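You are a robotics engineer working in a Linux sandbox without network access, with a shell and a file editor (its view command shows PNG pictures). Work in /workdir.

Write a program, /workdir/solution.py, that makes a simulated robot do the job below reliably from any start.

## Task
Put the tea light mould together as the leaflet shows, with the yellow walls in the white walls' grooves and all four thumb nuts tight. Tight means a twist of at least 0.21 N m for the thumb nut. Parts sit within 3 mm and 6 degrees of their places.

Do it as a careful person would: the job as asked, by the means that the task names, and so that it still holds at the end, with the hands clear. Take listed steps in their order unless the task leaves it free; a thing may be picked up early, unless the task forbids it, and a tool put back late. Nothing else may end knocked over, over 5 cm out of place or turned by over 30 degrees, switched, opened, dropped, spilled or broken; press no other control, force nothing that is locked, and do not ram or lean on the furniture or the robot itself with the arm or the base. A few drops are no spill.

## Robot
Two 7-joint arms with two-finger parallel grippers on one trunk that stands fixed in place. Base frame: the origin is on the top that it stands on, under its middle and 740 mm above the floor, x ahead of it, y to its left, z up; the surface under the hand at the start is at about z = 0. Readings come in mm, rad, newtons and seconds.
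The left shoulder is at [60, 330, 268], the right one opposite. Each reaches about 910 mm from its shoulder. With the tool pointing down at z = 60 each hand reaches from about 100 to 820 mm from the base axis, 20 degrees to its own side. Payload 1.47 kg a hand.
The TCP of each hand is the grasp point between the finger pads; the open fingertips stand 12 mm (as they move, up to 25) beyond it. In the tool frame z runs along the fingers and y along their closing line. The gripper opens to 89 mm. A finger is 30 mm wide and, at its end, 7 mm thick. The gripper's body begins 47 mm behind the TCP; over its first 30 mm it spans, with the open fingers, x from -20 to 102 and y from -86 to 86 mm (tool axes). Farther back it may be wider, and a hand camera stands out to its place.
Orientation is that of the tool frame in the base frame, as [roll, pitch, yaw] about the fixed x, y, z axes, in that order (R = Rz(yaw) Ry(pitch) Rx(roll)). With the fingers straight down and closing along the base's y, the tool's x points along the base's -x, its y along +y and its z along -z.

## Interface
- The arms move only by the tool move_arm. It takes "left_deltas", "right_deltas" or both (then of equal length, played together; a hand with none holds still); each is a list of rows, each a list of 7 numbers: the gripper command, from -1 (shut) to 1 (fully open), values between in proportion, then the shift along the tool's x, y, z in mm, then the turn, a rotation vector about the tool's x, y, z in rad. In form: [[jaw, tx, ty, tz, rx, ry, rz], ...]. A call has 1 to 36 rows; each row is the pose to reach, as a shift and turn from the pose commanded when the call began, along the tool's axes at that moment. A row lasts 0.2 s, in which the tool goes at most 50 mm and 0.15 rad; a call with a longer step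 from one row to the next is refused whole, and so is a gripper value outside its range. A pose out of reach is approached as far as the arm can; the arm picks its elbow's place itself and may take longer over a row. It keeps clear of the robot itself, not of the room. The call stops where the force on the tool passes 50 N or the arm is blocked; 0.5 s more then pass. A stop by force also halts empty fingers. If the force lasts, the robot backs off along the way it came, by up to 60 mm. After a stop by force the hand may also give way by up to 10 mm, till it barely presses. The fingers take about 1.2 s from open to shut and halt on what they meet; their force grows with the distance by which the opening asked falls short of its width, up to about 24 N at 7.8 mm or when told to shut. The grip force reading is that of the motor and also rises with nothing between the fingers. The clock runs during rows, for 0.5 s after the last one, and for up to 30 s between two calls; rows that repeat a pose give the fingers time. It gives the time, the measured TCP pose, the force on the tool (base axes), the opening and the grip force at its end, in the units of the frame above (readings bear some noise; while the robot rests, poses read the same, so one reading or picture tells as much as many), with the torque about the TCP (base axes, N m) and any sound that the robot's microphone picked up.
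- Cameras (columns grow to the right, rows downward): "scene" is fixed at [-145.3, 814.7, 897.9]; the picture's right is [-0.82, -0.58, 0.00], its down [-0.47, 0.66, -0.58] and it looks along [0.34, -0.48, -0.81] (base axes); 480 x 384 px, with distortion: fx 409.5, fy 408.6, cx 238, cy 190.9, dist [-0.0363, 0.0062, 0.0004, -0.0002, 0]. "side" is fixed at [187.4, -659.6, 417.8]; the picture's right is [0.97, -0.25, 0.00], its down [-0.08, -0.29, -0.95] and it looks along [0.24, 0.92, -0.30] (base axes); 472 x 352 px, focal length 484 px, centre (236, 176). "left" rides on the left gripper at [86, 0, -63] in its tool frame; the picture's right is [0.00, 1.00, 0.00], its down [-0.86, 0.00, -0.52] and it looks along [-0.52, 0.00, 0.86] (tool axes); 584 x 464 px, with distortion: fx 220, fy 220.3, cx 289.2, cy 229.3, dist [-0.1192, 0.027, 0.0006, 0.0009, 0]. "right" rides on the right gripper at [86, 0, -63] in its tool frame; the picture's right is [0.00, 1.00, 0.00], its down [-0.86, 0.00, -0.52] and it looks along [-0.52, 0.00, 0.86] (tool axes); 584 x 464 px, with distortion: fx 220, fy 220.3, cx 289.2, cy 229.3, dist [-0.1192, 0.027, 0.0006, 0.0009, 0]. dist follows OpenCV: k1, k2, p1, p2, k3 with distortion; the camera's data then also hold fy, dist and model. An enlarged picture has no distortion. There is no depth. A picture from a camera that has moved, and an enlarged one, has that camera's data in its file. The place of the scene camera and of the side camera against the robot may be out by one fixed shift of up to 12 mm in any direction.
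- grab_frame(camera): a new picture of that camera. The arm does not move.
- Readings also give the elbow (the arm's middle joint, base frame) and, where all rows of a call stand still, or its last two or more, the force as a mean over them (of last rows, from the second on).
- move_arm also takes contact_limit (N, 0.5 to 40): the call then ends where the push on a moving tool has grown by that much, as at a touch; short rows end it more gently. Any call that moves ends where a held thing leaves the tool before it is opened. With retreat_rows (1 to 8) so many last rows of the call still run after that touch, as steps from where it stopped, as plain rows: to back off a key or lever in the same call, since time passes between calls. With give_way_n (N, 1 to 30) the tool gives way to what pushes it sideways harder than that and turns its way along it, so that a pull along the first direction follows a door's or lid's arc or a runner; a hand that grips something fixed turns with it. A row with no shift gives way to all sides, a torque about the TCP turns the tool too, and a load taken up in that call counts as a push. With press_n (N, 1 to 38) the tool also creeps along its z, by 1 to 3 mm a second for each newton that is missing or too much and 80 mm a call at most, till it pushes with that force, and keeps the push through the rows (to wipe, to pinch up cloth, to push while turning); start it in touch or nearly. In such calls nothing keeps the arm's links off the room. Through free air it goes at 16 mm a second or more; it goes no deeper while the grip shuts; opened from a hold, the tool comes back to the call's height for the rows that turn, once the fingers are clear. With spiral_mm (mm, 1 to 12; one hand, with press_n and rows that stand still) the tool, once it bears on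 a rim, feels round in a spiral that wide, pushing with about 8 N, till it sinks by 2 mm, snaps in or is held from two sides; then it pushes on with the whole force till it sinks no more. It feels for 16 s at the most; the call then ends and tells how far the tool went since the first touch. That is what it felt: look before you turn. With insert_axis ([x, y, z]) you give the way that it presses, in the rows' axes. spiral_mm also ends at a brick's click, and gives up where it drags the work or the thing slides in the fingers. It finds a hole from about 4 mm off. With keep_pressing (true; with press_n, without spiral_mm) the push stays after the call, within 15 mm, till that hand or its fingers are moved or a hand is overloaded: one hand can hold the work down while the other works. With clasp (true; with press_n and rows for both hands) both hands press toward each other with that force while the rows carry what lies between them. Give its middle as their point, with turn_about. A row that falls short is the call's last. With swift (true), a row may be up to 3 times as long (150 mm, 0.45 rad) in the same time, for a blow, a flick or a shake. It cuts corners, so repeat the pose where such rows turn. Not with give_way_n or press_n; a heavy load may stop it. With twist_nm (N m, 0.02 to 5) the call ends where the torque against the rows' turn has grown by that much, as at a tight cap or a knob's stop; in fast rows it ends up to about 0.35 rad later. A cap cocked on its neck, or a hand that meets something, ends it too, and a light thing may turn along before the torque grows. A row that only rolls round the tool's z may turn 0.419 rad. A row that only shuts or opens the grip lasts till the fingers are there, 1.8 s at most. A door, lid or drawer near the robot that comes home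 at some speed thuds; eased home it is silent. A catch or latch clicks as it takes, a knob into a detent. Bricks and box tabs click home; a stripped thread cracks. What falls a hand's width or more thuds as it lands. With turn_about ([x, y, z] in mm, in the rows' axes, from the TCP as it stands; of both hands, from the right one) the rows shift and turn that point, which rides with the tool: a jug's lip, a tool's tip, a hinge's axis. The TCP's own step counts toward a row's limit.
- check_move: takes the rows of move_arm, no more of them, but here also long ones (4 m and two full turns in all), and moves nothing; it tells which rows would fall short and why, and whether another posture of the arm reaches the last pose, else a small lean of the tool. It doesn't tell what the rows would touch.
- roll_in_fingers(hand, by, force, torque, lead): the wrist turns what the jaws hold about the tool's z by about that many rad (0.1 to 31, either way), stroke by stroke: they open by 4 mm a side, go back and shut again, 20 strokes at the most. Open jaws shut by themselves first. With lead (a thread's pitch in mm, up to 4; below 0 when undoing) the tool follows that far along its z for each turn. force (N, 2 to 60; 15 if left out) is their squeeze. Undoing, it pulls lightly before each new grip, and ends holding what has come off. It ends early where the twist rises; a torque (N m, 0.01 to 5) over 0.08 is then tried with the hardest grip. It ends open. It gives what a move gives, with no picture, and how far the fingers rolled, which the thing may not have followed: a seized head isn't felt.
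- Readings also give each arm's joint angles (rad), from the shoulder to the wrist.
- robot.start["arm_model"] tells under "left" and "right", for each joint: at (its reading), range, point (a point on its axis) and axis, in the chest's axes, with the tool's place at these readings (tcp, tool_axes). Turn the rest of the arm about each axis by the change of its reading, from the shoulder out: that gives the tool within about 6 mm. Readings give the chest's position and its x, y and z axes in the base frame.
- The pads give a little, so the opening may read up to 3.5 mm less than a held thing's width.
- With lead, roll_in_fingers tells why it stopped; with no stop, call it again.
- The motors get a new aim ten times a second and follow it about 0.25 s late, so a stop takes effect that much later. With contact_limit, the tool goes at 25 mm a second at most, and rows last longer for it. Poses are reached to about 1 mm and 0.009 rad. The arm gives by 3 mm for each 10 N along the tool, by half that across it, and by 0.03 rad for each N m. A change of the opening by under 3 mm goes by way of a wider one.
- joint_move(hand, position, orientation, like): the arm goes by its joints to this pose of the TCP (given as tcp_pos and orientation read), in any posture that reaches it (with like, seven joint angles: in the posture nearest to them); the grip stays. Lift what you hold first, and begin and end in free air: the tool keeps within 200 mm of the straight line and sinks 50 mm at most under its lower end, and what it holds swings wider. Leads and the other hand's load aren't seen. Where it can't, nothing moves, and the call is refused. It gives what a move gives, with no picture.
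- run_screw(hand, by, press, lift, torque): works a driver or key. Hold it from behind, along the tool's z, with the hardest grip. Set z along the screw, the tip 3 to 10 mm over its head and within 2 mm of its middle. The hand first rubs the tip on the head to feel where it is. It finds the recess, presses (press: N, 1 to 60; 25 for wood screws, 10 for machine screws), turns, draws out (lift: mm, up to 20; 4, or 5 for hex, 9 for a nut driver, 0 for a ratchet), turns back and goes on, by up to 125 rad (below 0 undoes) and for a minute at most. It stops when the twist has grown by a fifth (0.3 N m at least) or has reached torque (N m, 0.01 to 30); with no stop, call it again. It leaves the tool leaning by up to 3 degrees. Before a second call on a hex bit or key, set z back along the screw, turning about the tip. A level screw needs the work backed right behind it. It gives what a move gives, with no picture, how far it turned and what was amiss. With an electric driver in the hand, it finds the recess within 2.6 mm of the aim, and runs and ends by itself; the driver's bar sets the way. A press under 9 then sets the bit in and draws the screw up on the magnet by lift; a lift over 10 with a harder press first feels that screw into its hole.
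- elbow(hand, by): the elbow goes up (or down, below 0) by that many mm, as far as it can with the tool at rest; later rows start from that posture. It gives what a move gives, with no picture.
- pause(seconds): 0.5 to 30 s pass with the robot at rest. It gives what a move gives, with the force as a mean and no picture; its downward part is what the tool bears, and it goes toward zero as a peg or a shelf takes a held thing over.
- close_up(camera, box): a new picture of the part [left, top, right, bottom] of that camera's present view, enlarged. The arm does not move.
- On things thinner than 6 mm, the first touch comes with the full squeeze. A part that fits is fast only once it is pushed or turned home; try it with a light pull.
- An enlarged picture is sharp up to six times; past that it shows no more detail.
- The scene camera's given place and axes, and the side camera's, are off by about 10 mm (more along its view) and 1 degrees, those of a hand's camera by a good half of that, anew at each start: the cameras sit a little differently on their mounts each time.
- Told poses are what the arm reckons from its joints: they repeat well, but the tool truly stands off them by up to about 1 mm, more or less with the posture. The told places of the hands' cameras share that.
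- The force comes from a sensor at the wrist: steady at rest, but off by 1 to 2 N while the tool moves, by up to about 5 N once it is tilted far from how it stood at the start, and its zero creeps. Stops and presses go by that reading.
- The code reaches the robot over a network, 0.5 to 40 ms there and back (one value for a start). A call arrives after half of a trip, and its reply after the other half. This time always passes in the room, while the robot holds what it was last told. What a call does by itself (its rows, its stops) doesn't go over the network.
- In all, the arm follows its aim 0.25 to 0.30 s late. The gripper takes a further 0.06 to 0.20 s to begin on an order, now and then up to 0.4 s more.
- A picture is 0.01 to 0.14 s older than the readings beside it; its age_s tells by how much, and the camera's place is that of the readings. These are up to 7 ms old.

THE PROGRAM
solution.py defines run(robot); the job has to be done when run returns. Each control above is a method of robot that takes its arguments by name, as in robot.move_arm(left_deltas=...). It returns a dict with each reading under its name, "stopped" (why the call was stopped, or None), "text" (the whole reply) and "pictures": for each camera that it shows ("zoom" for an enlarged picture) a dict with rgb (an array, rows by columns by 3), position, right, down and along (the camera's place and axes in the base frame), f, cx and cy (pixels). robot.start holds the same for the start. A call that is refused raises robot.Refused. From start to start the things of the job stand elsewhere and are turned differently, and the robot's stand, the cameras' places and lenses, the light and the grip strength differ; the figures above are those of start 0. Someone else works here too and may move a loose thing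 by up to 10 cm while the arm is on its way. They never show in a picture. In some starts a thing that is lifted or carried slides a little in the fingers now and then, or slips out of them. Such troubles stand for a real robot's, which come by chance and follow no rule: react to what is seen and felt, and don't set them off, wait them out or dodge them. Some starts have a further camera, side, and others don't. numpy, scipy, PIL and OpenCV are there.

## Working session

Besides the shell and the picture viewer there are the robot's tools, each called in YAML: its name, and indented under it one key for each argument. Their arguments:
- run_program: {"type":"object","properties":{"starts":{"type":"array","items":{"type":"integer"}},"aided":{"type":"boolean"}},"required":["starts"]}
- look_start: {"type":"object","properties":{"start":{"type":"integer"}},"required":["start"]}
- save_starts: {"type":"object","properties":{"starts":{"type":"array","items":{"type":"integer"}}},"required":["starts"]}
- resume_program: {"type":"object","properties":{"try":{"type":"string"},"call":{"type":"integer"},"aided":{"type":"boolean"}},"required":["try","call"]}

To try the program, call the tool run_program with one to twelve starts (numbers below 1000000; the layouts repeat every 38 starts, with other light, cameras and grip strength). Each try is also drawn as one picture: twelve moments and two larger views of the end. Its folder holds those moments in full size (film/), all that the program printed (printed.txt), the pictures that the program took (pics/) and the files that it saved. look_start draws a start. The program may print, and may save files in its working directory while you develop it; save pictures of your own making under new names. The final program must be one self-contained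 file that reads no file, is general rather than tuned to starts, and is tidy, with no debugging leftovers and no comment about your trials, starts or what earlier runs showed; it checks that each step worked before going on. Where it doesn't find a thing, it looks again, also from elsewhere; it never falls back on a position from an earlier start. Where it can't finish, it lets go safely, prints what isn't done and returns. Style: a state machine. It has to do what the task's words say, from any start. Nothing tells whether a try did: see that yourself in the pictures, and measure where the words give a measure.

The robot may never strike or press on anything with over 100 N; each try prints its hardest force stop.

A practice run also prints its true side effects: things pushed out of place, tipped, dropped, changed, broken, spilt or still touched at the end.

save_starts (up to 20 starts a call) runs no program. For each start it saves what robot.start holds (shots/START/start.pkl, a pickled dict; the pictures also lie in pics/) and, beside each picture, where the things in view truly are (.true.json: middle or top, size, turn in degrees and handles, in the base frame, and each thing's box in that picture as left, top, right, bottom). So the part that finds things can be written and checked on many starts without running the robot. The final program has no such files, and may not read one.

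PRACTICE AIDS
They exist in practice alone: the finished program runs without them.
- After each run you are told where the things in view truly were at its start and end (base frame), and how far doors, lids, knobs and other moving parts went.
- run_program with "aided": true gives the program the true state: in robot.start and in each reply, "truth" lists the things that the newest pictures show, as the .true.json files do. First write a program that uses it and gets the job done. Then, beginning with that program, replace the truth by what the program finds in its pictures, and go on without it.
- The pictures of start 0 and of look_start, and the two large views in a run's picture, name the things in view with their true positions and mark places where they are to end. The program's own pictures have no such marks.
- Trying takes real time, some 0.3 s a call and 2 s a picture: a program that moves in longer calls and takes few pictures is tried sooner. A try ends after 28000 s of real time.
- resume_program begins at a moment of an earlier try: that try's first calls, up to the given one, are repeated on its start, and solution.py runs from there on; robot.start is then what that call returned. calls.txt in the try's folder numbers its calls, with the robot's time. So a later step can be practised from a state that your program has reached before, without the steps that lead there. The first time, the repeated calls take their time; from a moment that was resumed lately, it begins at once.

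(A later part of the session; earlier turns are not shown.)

```bash
cd /workdir && cp solution.py tmp/solution_039.py && rm -rf tmp/src_039 && cp -r src tmp/src_039; ls runs/039_start205 | head; grep -n "roll_in" runs/039_start205/calls.txt | cut -c1-260 | head -20; cat dev/nuts.py
```

```text
calls.txt
film
film.png
pics
printed.txt
solution.py
327:327 480.5 s roll_in_fingers
329:329 551.0 s roll_in_fingers
331:331 570.8 s roll_in_fingers
333:333 586.6 s roll_in_fingers
364:364 687.1 s roll_in_fingers
366:366 756.7 s roll_in_fingers
368:368 777.0 s roll_in_fingers
400:400 882.8 s roll_in_fingers
402:402 952.2 s roll_in_fingers
404:404 971.9 s roll_in_fingers
406:406 987.5 s roll_in_fingers
464:464 1174.9 s roll_in_fingers
466:466 1260.0 s roll_in_fingers
468:468 1277.0 s roll_in_fingers
import sys,glob,re; sys.path.insert(0,'/workdir/dev')
import replay,numpy as np
for run in sys.argv[1:]:
  for d in sorted(glob.glob(f'/workdir/runs/{int(run):03d}_start*')):
    st=d.split('start')[-1]
    try: c=replay.load(f'{run}:{st}')
    except Exception as e: print(d,e); continue
    hs={int(m.group(1)):m.group(2) for m in re.finditer(r'n(\d+) .* insert -> \w+ h (\S+)',open(d+'/trace.txt').read())} if glob.glob(d+'/trace.txt') else {}
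    n=0
    while n<len(c):
        if c[n][0]=='roll_in_fingers':
            h=c[n][1]['hand']; m=n-1
            while c[m][0] in('grab_frame','close_up'): m-=1
            p=c[m][2]; s=f"{st} n{n} {h[0]} h={[v for k,v in hs.items() if n-12<k<n]} w{p[h+'_width']} F{p[h+'_force']} z{p[h+'_tcp_pos'][2]}"; tot=0; t=p['t']; xy=np.array(p[h+'_tcp_pos'][:2])
            while n<len(c) and (c[n][0]=='roll_in_fingers' or n+1<len(c) and c[n+1][0]=='roll_in_fingers'):
                r=c[n][2]
                if c[n][0]=='roll_in_fingers':
                    tot+=r['fingers rolled']; s+=f" | {r['fingers rolled']:.1f}/{r['strokes']} {r['t']-t:.0f}s z{r[h+'_tcp_pos'][2]} w{r[h+'_width']:.0f} d{np.linalg.norm(np.array(r[h+'_tcp_pos'][:2])-xy):.1f}"
                t=r['t']; n+=1
            print(s,f'tot {tot:.1f}')
        n+=1
```

View /workdir/runs/039_start205/film.png

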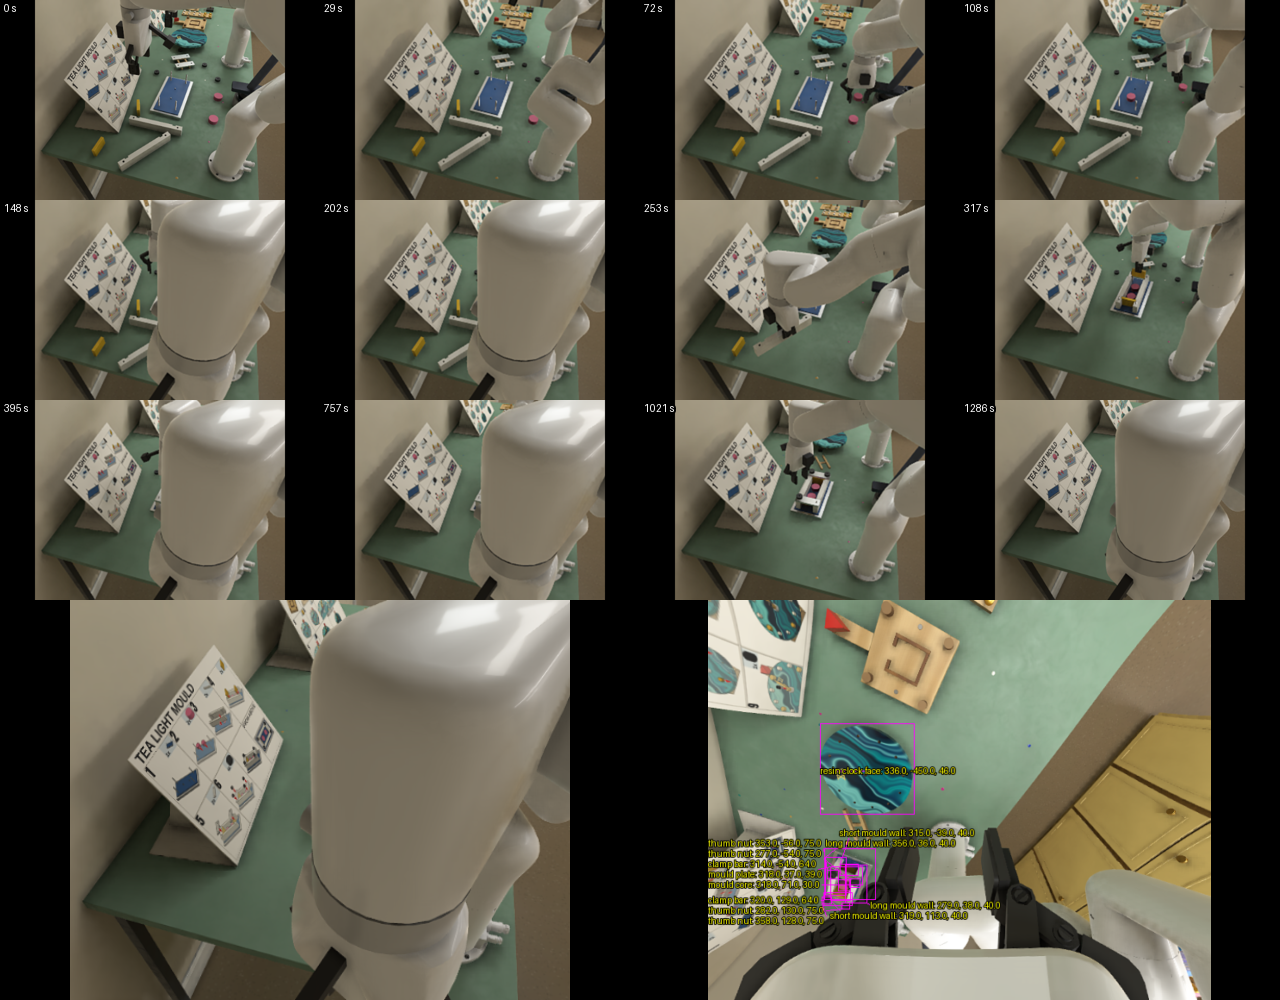

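```bash
cd /workdir; cmp solution.py tmp/solution_039.py && echo same; wc -l solution.py; ls runs | tail -15; ls runs/039_start205; grep -n "open(\|imwrite\|np.save\|pickle\|truth" solution.py | head
```

```text
same
2564 solution.py
038_start113
038_start95
038_start97
039_start200
039_start201
039_start202
039_start203
039_start204
039_start205
039_start206
039_start207
039_start208
039_start209
039_start210
039_start211
calls.txt
film
film.png
pics
printed.txt
solution.py
```

```bash
cd /workdir; cat runs/039_start205/printed.txt | tail -30; ls runs/039_start205/pics | tail -8; ls runs/039_start205/film; ls dev
```

```text
Setback in grasp: the mould core is no longer between the fingers
The mould is put together and all four nuts are tight.
492_right.json
492_right.png
500_zoom.json
500_zoom.png
504_zoom.json
504_zoom.png
518_zoom.json
518_zoom.png
00_0s.png
01_29s.png
02_72s.png
03_108s.png
04_148s.png
05_202s.png
06_253s.png
07_317s.png
08_395s.png
09_757s.png
10_1021s.png
11_1286s.png
S.py
_probe.py
_state.py
abort.py
at.py
build.py
cols.py
colstat.py
common.py
dimfit.py
dims.py
drop.py
drop2.py
ed.py
fk.py
lib0.py
loose.py
maps.py
mkresume.py
mksnap.py
mont.py
nuts.py
ov.py
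probe.py
probe2.py
prof.py
quick.py
rec.py
rect.py
replay.py
snap.py
t_fall.py
t_nut.py
t_nut2.py
t_plan.py
t_reg.py
t_search.py
t_shove.py
t_start.py
t_survey.py
tr.py
trace.py
views.py
```

```bash
cd /workdir; cat runs/039_start205/calls.txt | tail -30; cat dev/mont.py | head -30; sed -n 1,80p solution.py
```

```text
444 1067.5 s pause
445 1067.5 s grab_frame
446 1068.9 s move_arm
447 1071.9 s move_arm
448 1071.9 s grab_frame
449 1073.3 s move_arm
450 1075.3 s move_arm
451 1075.3 s check_move
452 1078.1 s move_arm
453 1078.1 s check_move
454 1079.1 s pause
455 1079.1 s close_up
456 1080.1 s move_arm
457 1081.2 s move_arm
458 1082.3 s pause
459 1082.3 s close_up
460 1083.1 s move_arm
461 1084.9 s move_arm
462 1086.2 s move_arm
463 1103.0 s move_arm
464 1174.9 s roll_in_fingers
465 1180.0 s move_arm
466 1260.0 s roll_in_fingers
467 1261.7 s move_arm
468 1277.0 s roll_in_fingers
469 1278.0 s move_arm
470 1280.2 s move_arm
471 1280.2 s close_up
472 1280.5 s check_move
473 1285.5 s move_arm
import cv2,sys,numpy as np,os
def mont(fs,out,cols=4,w=None,label=True):
    ims=[cv2.imread(f) if isinstance(f,str) else f for f in fs]
    w=w or 584; h=int(w*464/584)
    o=[]
    for f,i in zip(fs,ims):
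        s=min(w/i.shape[1],h/i.shape[0]); i=cv2.resize(i,None,fx=s,fy=s,interpolation=cv2.INTER_AREA if s<1 else cv2.INTER_CUBIC)
        c=np.zeros((h,w,3),np.uint8); c[:i.shape[0],:i.shape[1]]=i[:h,:w]
        if label and isinstance(f,str): cv2.putText(c,os.path.basename(f)[:-4],(3,14),0,0.5,(255,255,0),1)
        o.append(c)
    while len(o)%cols: o.append(np.zeros_like(o[0]))
    cv2.imwrite(out,np.vstack([np.hstack(o[i:i+cols]) for i in range(0,len(o),cols)]))
if __name__=='__main__':
    mont(sys.argv[4:],sys.argv[1],int(sys.argv[2]),int(sys.argv[3]))
"""Puts the tea light mould together: cores, long walls, short walls, clamp bars, thumb nuts.

The hand cameras find everything by fitting models of the parts to edges in the pictures.  A state
machine takes one part at a time from the table to its seat and checks each step by sight and feel.
Lengths are in millimetres, angles in radians.
"""

import functools
import itertools
import math

import cv2
import numpy as np
from scipy.optimize import least_squares
from scipy.spatial import ConvexHull
from scipy.spatial.transform import Rotation

# What a surface looks like.  HOLE marks the rim of a hole, which is darker inside.
BLUE, PINK, YELLOW, PALE, DARK, METAL, NOT_TABLE, HOLE = range(8)
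COLOURED = (BLUE, PINK, YELLOW, PALE)       # without bare metal, whose glints make false edges


# ----------------------------------------------------------------------------
# Rigid transforms (4 x 4 matrices, millimetres)
# ----------------------------------------------------------------------------

X_AXIS, Y_AXIS, UP = np.eye(3)


def frame(rotation=None, origin=(0, 0, 0)):
    pose = np.eye(4)
    if rotation is not None:
        pose[:3, :3] = rotation
    pose[:3, 3] = origin
    return pose


def shift(x=0.0, y=0.0, z=0.0):
    return frame(None, (x, y, z))


def upright(x, y, z, yaw=0.0):
    c, s = math.cos(yaw), math.sin(yaw)
    return frame([[c, -s, 0], [s, c, 0], [0, 0, 1]], (x, y, z))


def nudge(step):
    """The transform of a shift (step[:3]) and a rotation vector (step[3:6])."""
    return frame(cv2.Rodrigues(np.asarray(step[3:6], float))[0], step[:3])


def turned(axis, angle):
    return frame(cv2.Rodrigues(axis * angle)[0])


def inverse(pose):
    return frame(pose[:3, :3].T, -pose[:3, :3].T @ pose[:3, 3])


def apply(pose, points):
    return np.asarray(points, float) @ pose[:3, :3].T + pose[:3, 3]


def turn_of(pose):
    return Rotation.from_matrix(pose[:3, :3]).as_rotvec()


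def angle_between(a, b):
    return float(np.linalg.norm(turn_of(inverse(a) @ b)))


def tilted(pose, old, new):
    """The pose turned about its own origin, the short way, so that direction `old` becomes `new`."""
    axis = np.cross(old, new)
    sine = np.linalg.norm(axis)
    turn = turned(axis / sine if sine > 1e-9 else Y_AXIS, math.atan2(sine, old @ new))
    return frame((turn @ pose)[:3, :3], pose[:3, 3])


def raised(pose, by):
```

```bash
cd /workdir; ls runs/039_start205/pics | sed 's/^[0-9]*_//' | sort | uniq -c; ls runs/039_start205/film | grep -v png; ls tmp | tail -60; grep -n "TIGHT\|def tighten\|roll_in_fingers" solution.py
```

```text
     23 left.json
     23 left.png
     16 right.json
     16 right.png
      1 scene.json
      1 scene.png
      1 side.json
      1 side.png
     46 zoom.json
     46 zoom.png
h1.py
h2.py
h2.txt
h2a.txt
h2b.txt
h3.py
h3.txt
h5.py
k1.py
k1a.txt
k1b.txt
l1.txt
l2.txt
lift.py
load1.py
load2.py
maps0.png
maps1.png
mk22.py
mkprobe.py
nutviews.pkl
o1.txt
o2.txt
p0.txt
p1.py
p1.txt
p136.py
p2.py
p2.txt
p3.py
p4.py
p5.py
p6.py
pl1.txt
plan_a.txt
reg_new.txt
reg_old.txt
s1.log
s2.log
solution_039.py
src_014
src_016
src_020
src_032
src_034
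src_037
src_039
src_new
t1.py
t2.py
t3.py
t4.py
t5.py
t6.py
t7.py
t8.py
t9.py
t95.py
ts.py
unused.py
1543:        reply = self.robot.roll_in_fingers(hand=self.name, by=by, torque=torque, lead=lead)
1985:    def tightening_plans(self, nut):
2016:TIGHT_TWIST = 0.3           # N m, with a margin over the 0.21 that is asked for
2428:    def tighten(self):
2434:            rolled, stopped = hand.screw(31, TIGHT_TWIST, THREAD_PITCH)
2454:            if hand.screw(-31, 2 * TIGHT_TWIST, -THREAD_PITCH)[1]:
```

```bash
cd /workdir; fs=""; for s in 200 201 202 203 204 205 206 207 208 209 210 211; do f=$(ls runs/039_start$s/pics/*_zoom.png | tail -1); cp $f tmp/last_$s.png; fs="$fs tmp/last_$s.png"; done; python3 dev/mont.py tmp/last039.png 4 440 $fs; for s in 200 201 202 203 204 205 206 207 208 209 210 211; do echo "== $s"; cat runs/039_start$s/printed.txt; done
```

```text
== 200
Setback in grasp: the arm was stopped in row 7 (left hand): the held thing left the tool; the commanded pose is now the measured one
Setback in grasp: the thumb nut is no longer between the fingers
The mould is put together and all four nuts are tight.
== 201
Setback in grasp: the mould core is no longer between the fingers
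The mould is put together and all four nuts are tight.
== 202
Setback in align: the plate is not where it was
The mould is put together and all four nuts are tight.
== 203
The mould is put together and all four nuts are tight.
== 204
Setback in insert: the short wall stopped 39.8 mm over its seat
The mould is put together and all four nuts are tight.
== 205
Setback in grasp: the mould core is no longer between the fingers
The mould is put together and all four nuts are tight.
== 206
Setback in grasp: the mould core is no longer between the fingers
The mould is put together and all four nuts are tight.
== 207
The mould is put together and all four nuts are tight.
== 208
Setback in verify: the clamp bar is not seen where it was left
Setback in grasp: the thumb nut is no longer between the fingers
The mould is put together and all four nuts are tight.
== 209
The mould is put together and all four nuts are tight.
== 210
Setback in grasp: the thumb nut is no longer between the fingers
The mould is put together and all four nuts are tight.
== 211
Setback in grasp: the mould core is no longer between the fingers
The mould is put together and all four nuts are tight.
```

View /workdir/tmp/last039.png

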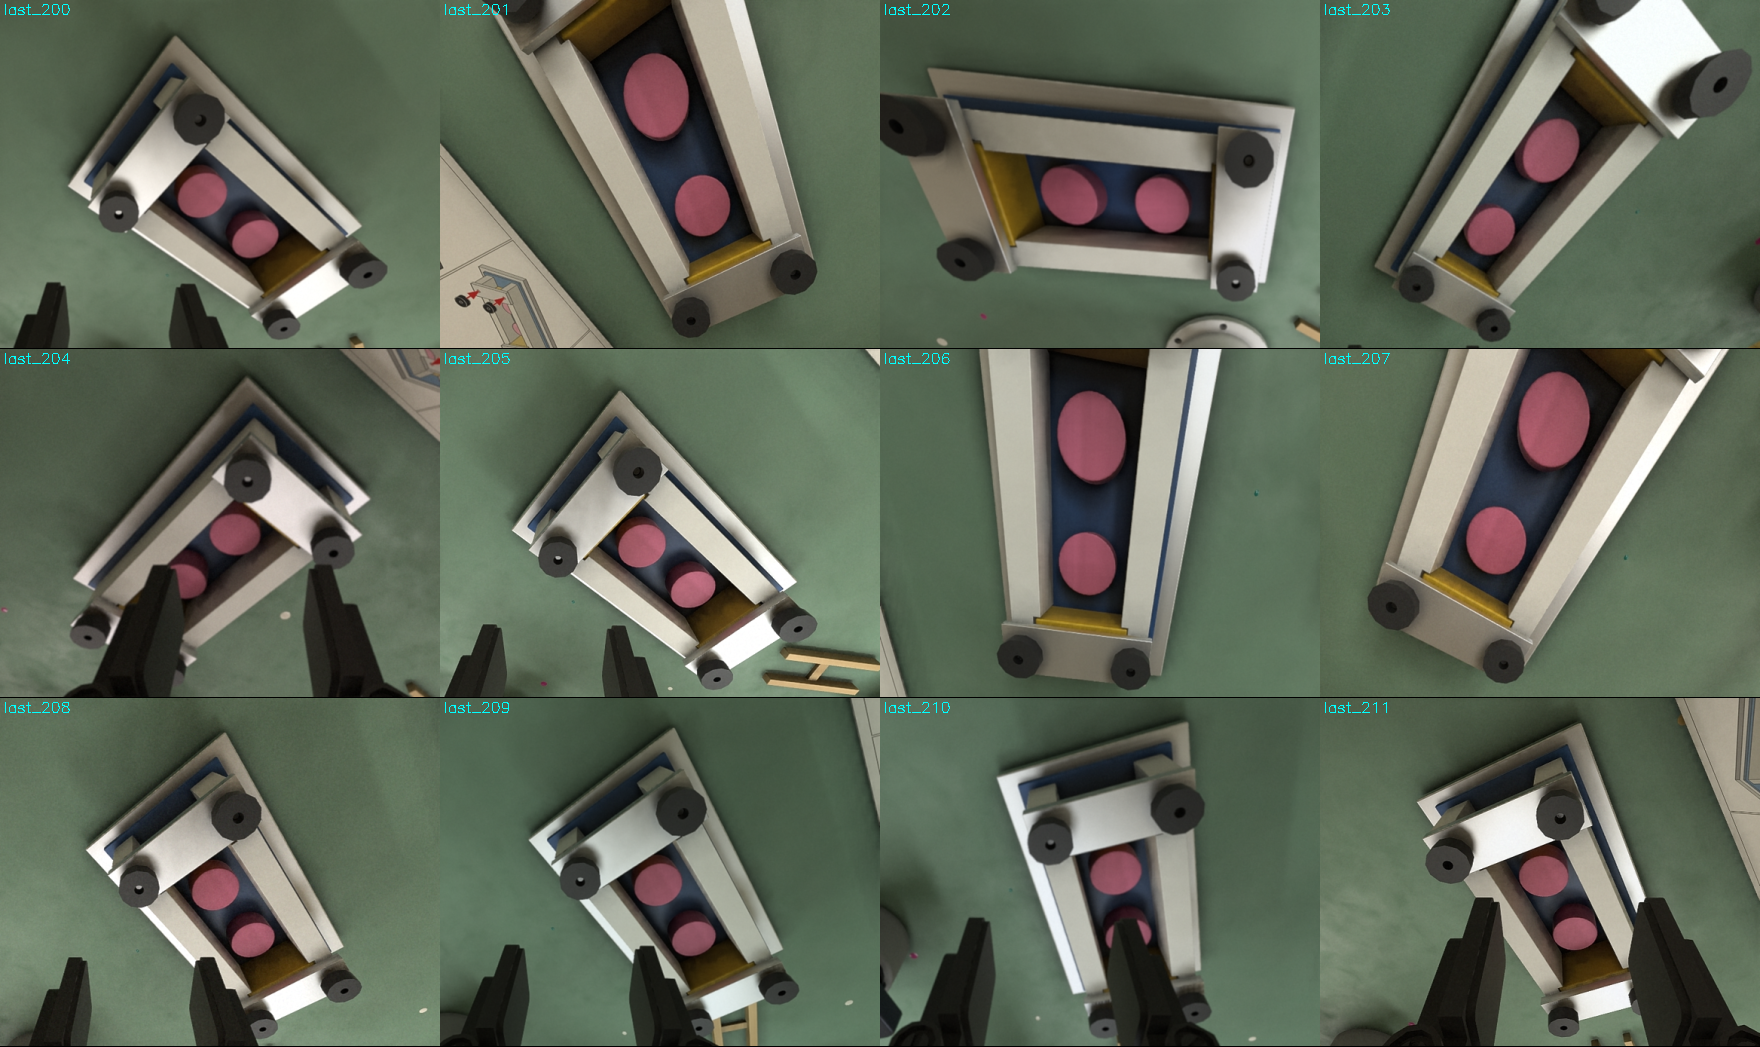

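```bash
cd /workdir; sed -n 1535,1560p solution.py; sed -n 2405,2564p solution.py
```

```text
        """Pushes straight down with that force; returns why the robot stopped, or None."""
        reply = self.robot.move_arm(**{self.name + "_deltas": self.rows([self.aim] * 4)}, press_n=force,
                                    insert_axis=(-UP @ self.aim[:3, :3]).tolist(), **options)
        self.update(reply)
        return reply["stopped"]

    def screw(self, by, torque, lead):
        """Rolls what is between the fingers; returns the angle, and the reason if something stopped it."""
        reply = self.robot.roll_in_fingers(hand=self.name, by=by, torque=torque, lead=lead)
        self.update(reply)
        self.set_opening(self.opening)
        return reply["fingers rolled"], reply["stopped"]

    def turn_to(self, attitude, rise=0.0):
        """Turns the tool on the spot, the way round that the last joint allows."""
        goal = frame(attitude[:3, :3], self.aim[:3, 3] + rise * UP)
        return self.follow(self.sweep(self.aim, self.present_roll(), goal) + [goal])

    def pause(self, seconds=0.5):
        self.update(self.robot.pause(seconds=seconds), self.aim)

    # --- pictures ---

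    def picture(self):
        return View(self.robot.grab_frame(camera=self.name)["pictures"][self.name], self)


    def insert(self):
        """Lowers the part into its seat, feeling for the way in where it bears on a rim."""
        plan = self.plan
        hand, kind = plan.hand, plan.part.kind
        entry, heights = self.entry_height(), [self.height_over_seat()]
        while heights[-1] > -2:
            heights.append(heights[-1] - (4.0 if 7 < heights[-1] < entry - 4 else 1.5))
        self.touch_down(hand.follow([self.goal_tool(h) for h in heights[1:]], contact_limit=6))
        before = math.inf
        while 1.2 < self.height_over_seat() < min(kind.guided, before - 4):
            before = self.height_over_seat()
            self.touch_down(hand.press(7 if kind is NUT else 14))
        on_rim = entry - 2.4 < self.height_over_seat() < entry + 3
        if on_rim and (kind.round or plan.attempts):
            self.touch_down(hand.press(10, spiral_mm=4))
        lowest, highest = (3.0, entry - 1.4) if kind is NUT else (-5.0, min(entry - 2.4, 7.0))
        if not lowest < self.height_over_seat() < highest:
            raise Setback(f"the {kind.name} stopped {self.height_over_seat():.1f} mm over its seat")
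        plan.part.seat, plan.part.on_plate = plan.place.seat, raised(plan.target, THREAD_LENGTH * (kind is NUT))
        centred = np.linalg.norm(plan.in_hand[:2, 3]) < 1.2 and plan.in_hand[2, 2] < -0.999
        return self.tighten if kind is NUT and centred else self.release

    def tighten(self):
        """Runs the nut down its stud until the twist rises, and rises again at once with a fresh grip."""
        hand, nut = self.plan.hand, self.plan.part
        self.holding, hand.among_things = False, True
        seat, attitude = NUT.seats[nut.seat], hand.aim
        for regrips in range(MAX_ROLLS):
            rolled, stopped = hand.screw(31, TIGHT_TWIST, THREAD_PITCH)
            left = max(nut.on_plate[2, 3] - seat[2, 3] - rolled * THREAD_PITCH / (2 * math.pi), 0.0)
            nut.on_plate = raised(seat, left)
            if stopped and "twist" not in stopped:
                raise Setback(f"the nut did not come tight: {stopped}")
            if stopped and regrips and rolled < 1.2:
                nut.tight = left < 1.2
                nut.on_plate = seat if nut.tight else nut.on_plate
                return self.release if nut.tight else self.unscrew
            height = self.world.plate[2, 3] + BAR_TOP + left + TIPS_OVER_BAR + fingertip(NUT.width)
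            self.move(hand.turn_to(attitude, height - hand.aim[2, 3]))
        raise Setback("the nut turns without coming tight")

    def unscrew(self):
        """Takes off a nut that has jammed short of the bar."""
        plan = self.plan
        hand, nut = plan.hand, plan.part
        attitude = upright(0, 0, 0, hand.bearing(hand.aim) - STROKE / 2) @ FINGERS_DOWN
        for _ in range(MAX_ROLLS):
            self.move(hand.turn_to(attitude))
            if hand.screw(-31, 2 * TIGHT_TWIST, -THREAD_PITCH)[1]:
                break
        hand.grip(0)
        self.holding, hand.among_things = True, False
        plan.place.seat, plan.target, nut.seat = nut.seat, frame(plan.target[:3, :3], NUT.seats[nut.seat][:3, 3]), None
        raise Setback("the nut had jammed on its stud")

    def release(self):
        plan, world = self.plan, self.world
        hand, part = plan.hand, plan.part
        self.holding, hand.among_things = False, True
        hand.grip(plan.place.opening)
        if part.seat is None:
            part.lay(levelled(part.kind, world.plate @ plan.target))
        else:
            part.pose = world.plate @ part.on_plate
        self.withdraw(hand)
        return self.verify

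    def verify(self):
        """Checks by sight that the part has stayed where it was left."""
        plan, world = self.plan, self.world
        hand, part = plan.hand, plan.part
        if part.seat is None:
            stayed = world.confirm([hand.picture()], part)
        else:
            view = hand.close_up(PLATE, world.plate, 15)
            stayed = world.track_plate([view], world.plate, 9) is not False and world.confirm([view], part)
        if not stayed:
            raise Setback(f"the {part.kind.name} is not seen where it was left")
        return self.choose

    # --- states: setbacks and the end ---

    def recover(self):
        """Gets the hand clear after a setback, and has the place looked at again."""
        plan = self.plan
        if plan is None:
            for hand in self.hands:
                self.withdraw(hand)
            return self.survey
        hand, part = plan.hand, plan.part
        hand.pause()
        if self.holding and hand.opening > plan.width - 6:
            return self.reconsider
        if not self.holding and part.seat is None:
            self.planner.spurned.append(part.pose @ plan.on_part)
        if plan.touched and part.seat is None:
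            self.world.tumbled.add(part.kind)
        for core in self.world.seated(CORE):
            core.doubted = self.holding and not self.world.seated(BAR)
        self.lose(part, hand.tool if self.holding else part.pose)
        self.plan, self.holding = None, False
        if hand.among_things:
            hand.grip(plan.pick.opening)
        self.withdraw(hand)
        return self.choose

    def reconsider(self):
        """With the part still in the fingers: tries a seat again, or takes the part to the table."""
        plan, world = self.plan, self.world
        hand = plan.hand
        plan.attempts += 1
        self.move(hand.line(raised(hand.tool, 0.5)))
        if plan.attempts > 5 * SEATING_ATTEMPTS or hand.line(plan.over(hand.aim), step=5, contact_limit=LIFT_LIMIT):
            self.let_go()
            raise Setback(f"the {plan.part.kind.name} had to be let go")
        to_seat = plan.place.seat is not None
        self.planner.spurned.append(plan.place.tool)
        if to_seat:
            self.try_travel(hand, raised(hand.aim, 260 - hand.aim[2, 3]), plan.load)
            hand.pause()
            plan.part.pose = hand.tool @ plan.in_hand
            to_seat = world.find_plate([hand.picture()]) and plan.attempts < SEATING_ATTEMPTS
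            if not to_seat:
                self.spots.append(world.plate)
        for place in self.planner.places_for_load(plan, to_seat)[:12]:
            if self.try_travel(hand, plan.arrival(place.tool), plan.load) and hand.can_follow([place.tool]):
                plan.aim_at(place, world.plate)
                return self.carry
        raise Setback(f"no place for the {plan.part.kind.name}")

    def let_go(self):
        """Lowers the held part onto whatever is under it and opens the fingers."""
        plan, hand = self.plan, self.plan.hand
        start, underside = hand.aim, plan.part.kind.shape.bottom(hand.aim @ plan.in_hand)
        hand.line(raised(start, -underside), step=5, contact_limit=4)
        hand.grip(plan.width + 12)
        plan.part.pose = hand.tool @ plan.in_hand
        self.holding, hand.among_things = False, True

    def finish(self):
        """Takes the hands clear and tells what is left undone."""
        world = self.world
        for hand in self.hands:
            try:
                if self.plan is not None and self.plan.hand is hand:
                    if self.holding:
                        self.let_go()
                    self.withdraw(hand)
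                self.park(hand)
            except (Setback, self.robot.Refused) as setback:
                print(f"The {hand.name} hand stays where it is: {setback}")
        undone = [f"{len(world.open_seats(kind))} x {kind.name} not in place" for kind in LEAFLET_ORDER
                  if world.open_seats(kind)]
        undone += ["a thumb nut is not tight" for nut in world.seated(NUT) if not nut.tight]
        print("Not done: " + "; ".join(undone) if undone else "The mould is put together and all four nuts are tight.")


def run(robot):
    Job(robot).run()
```

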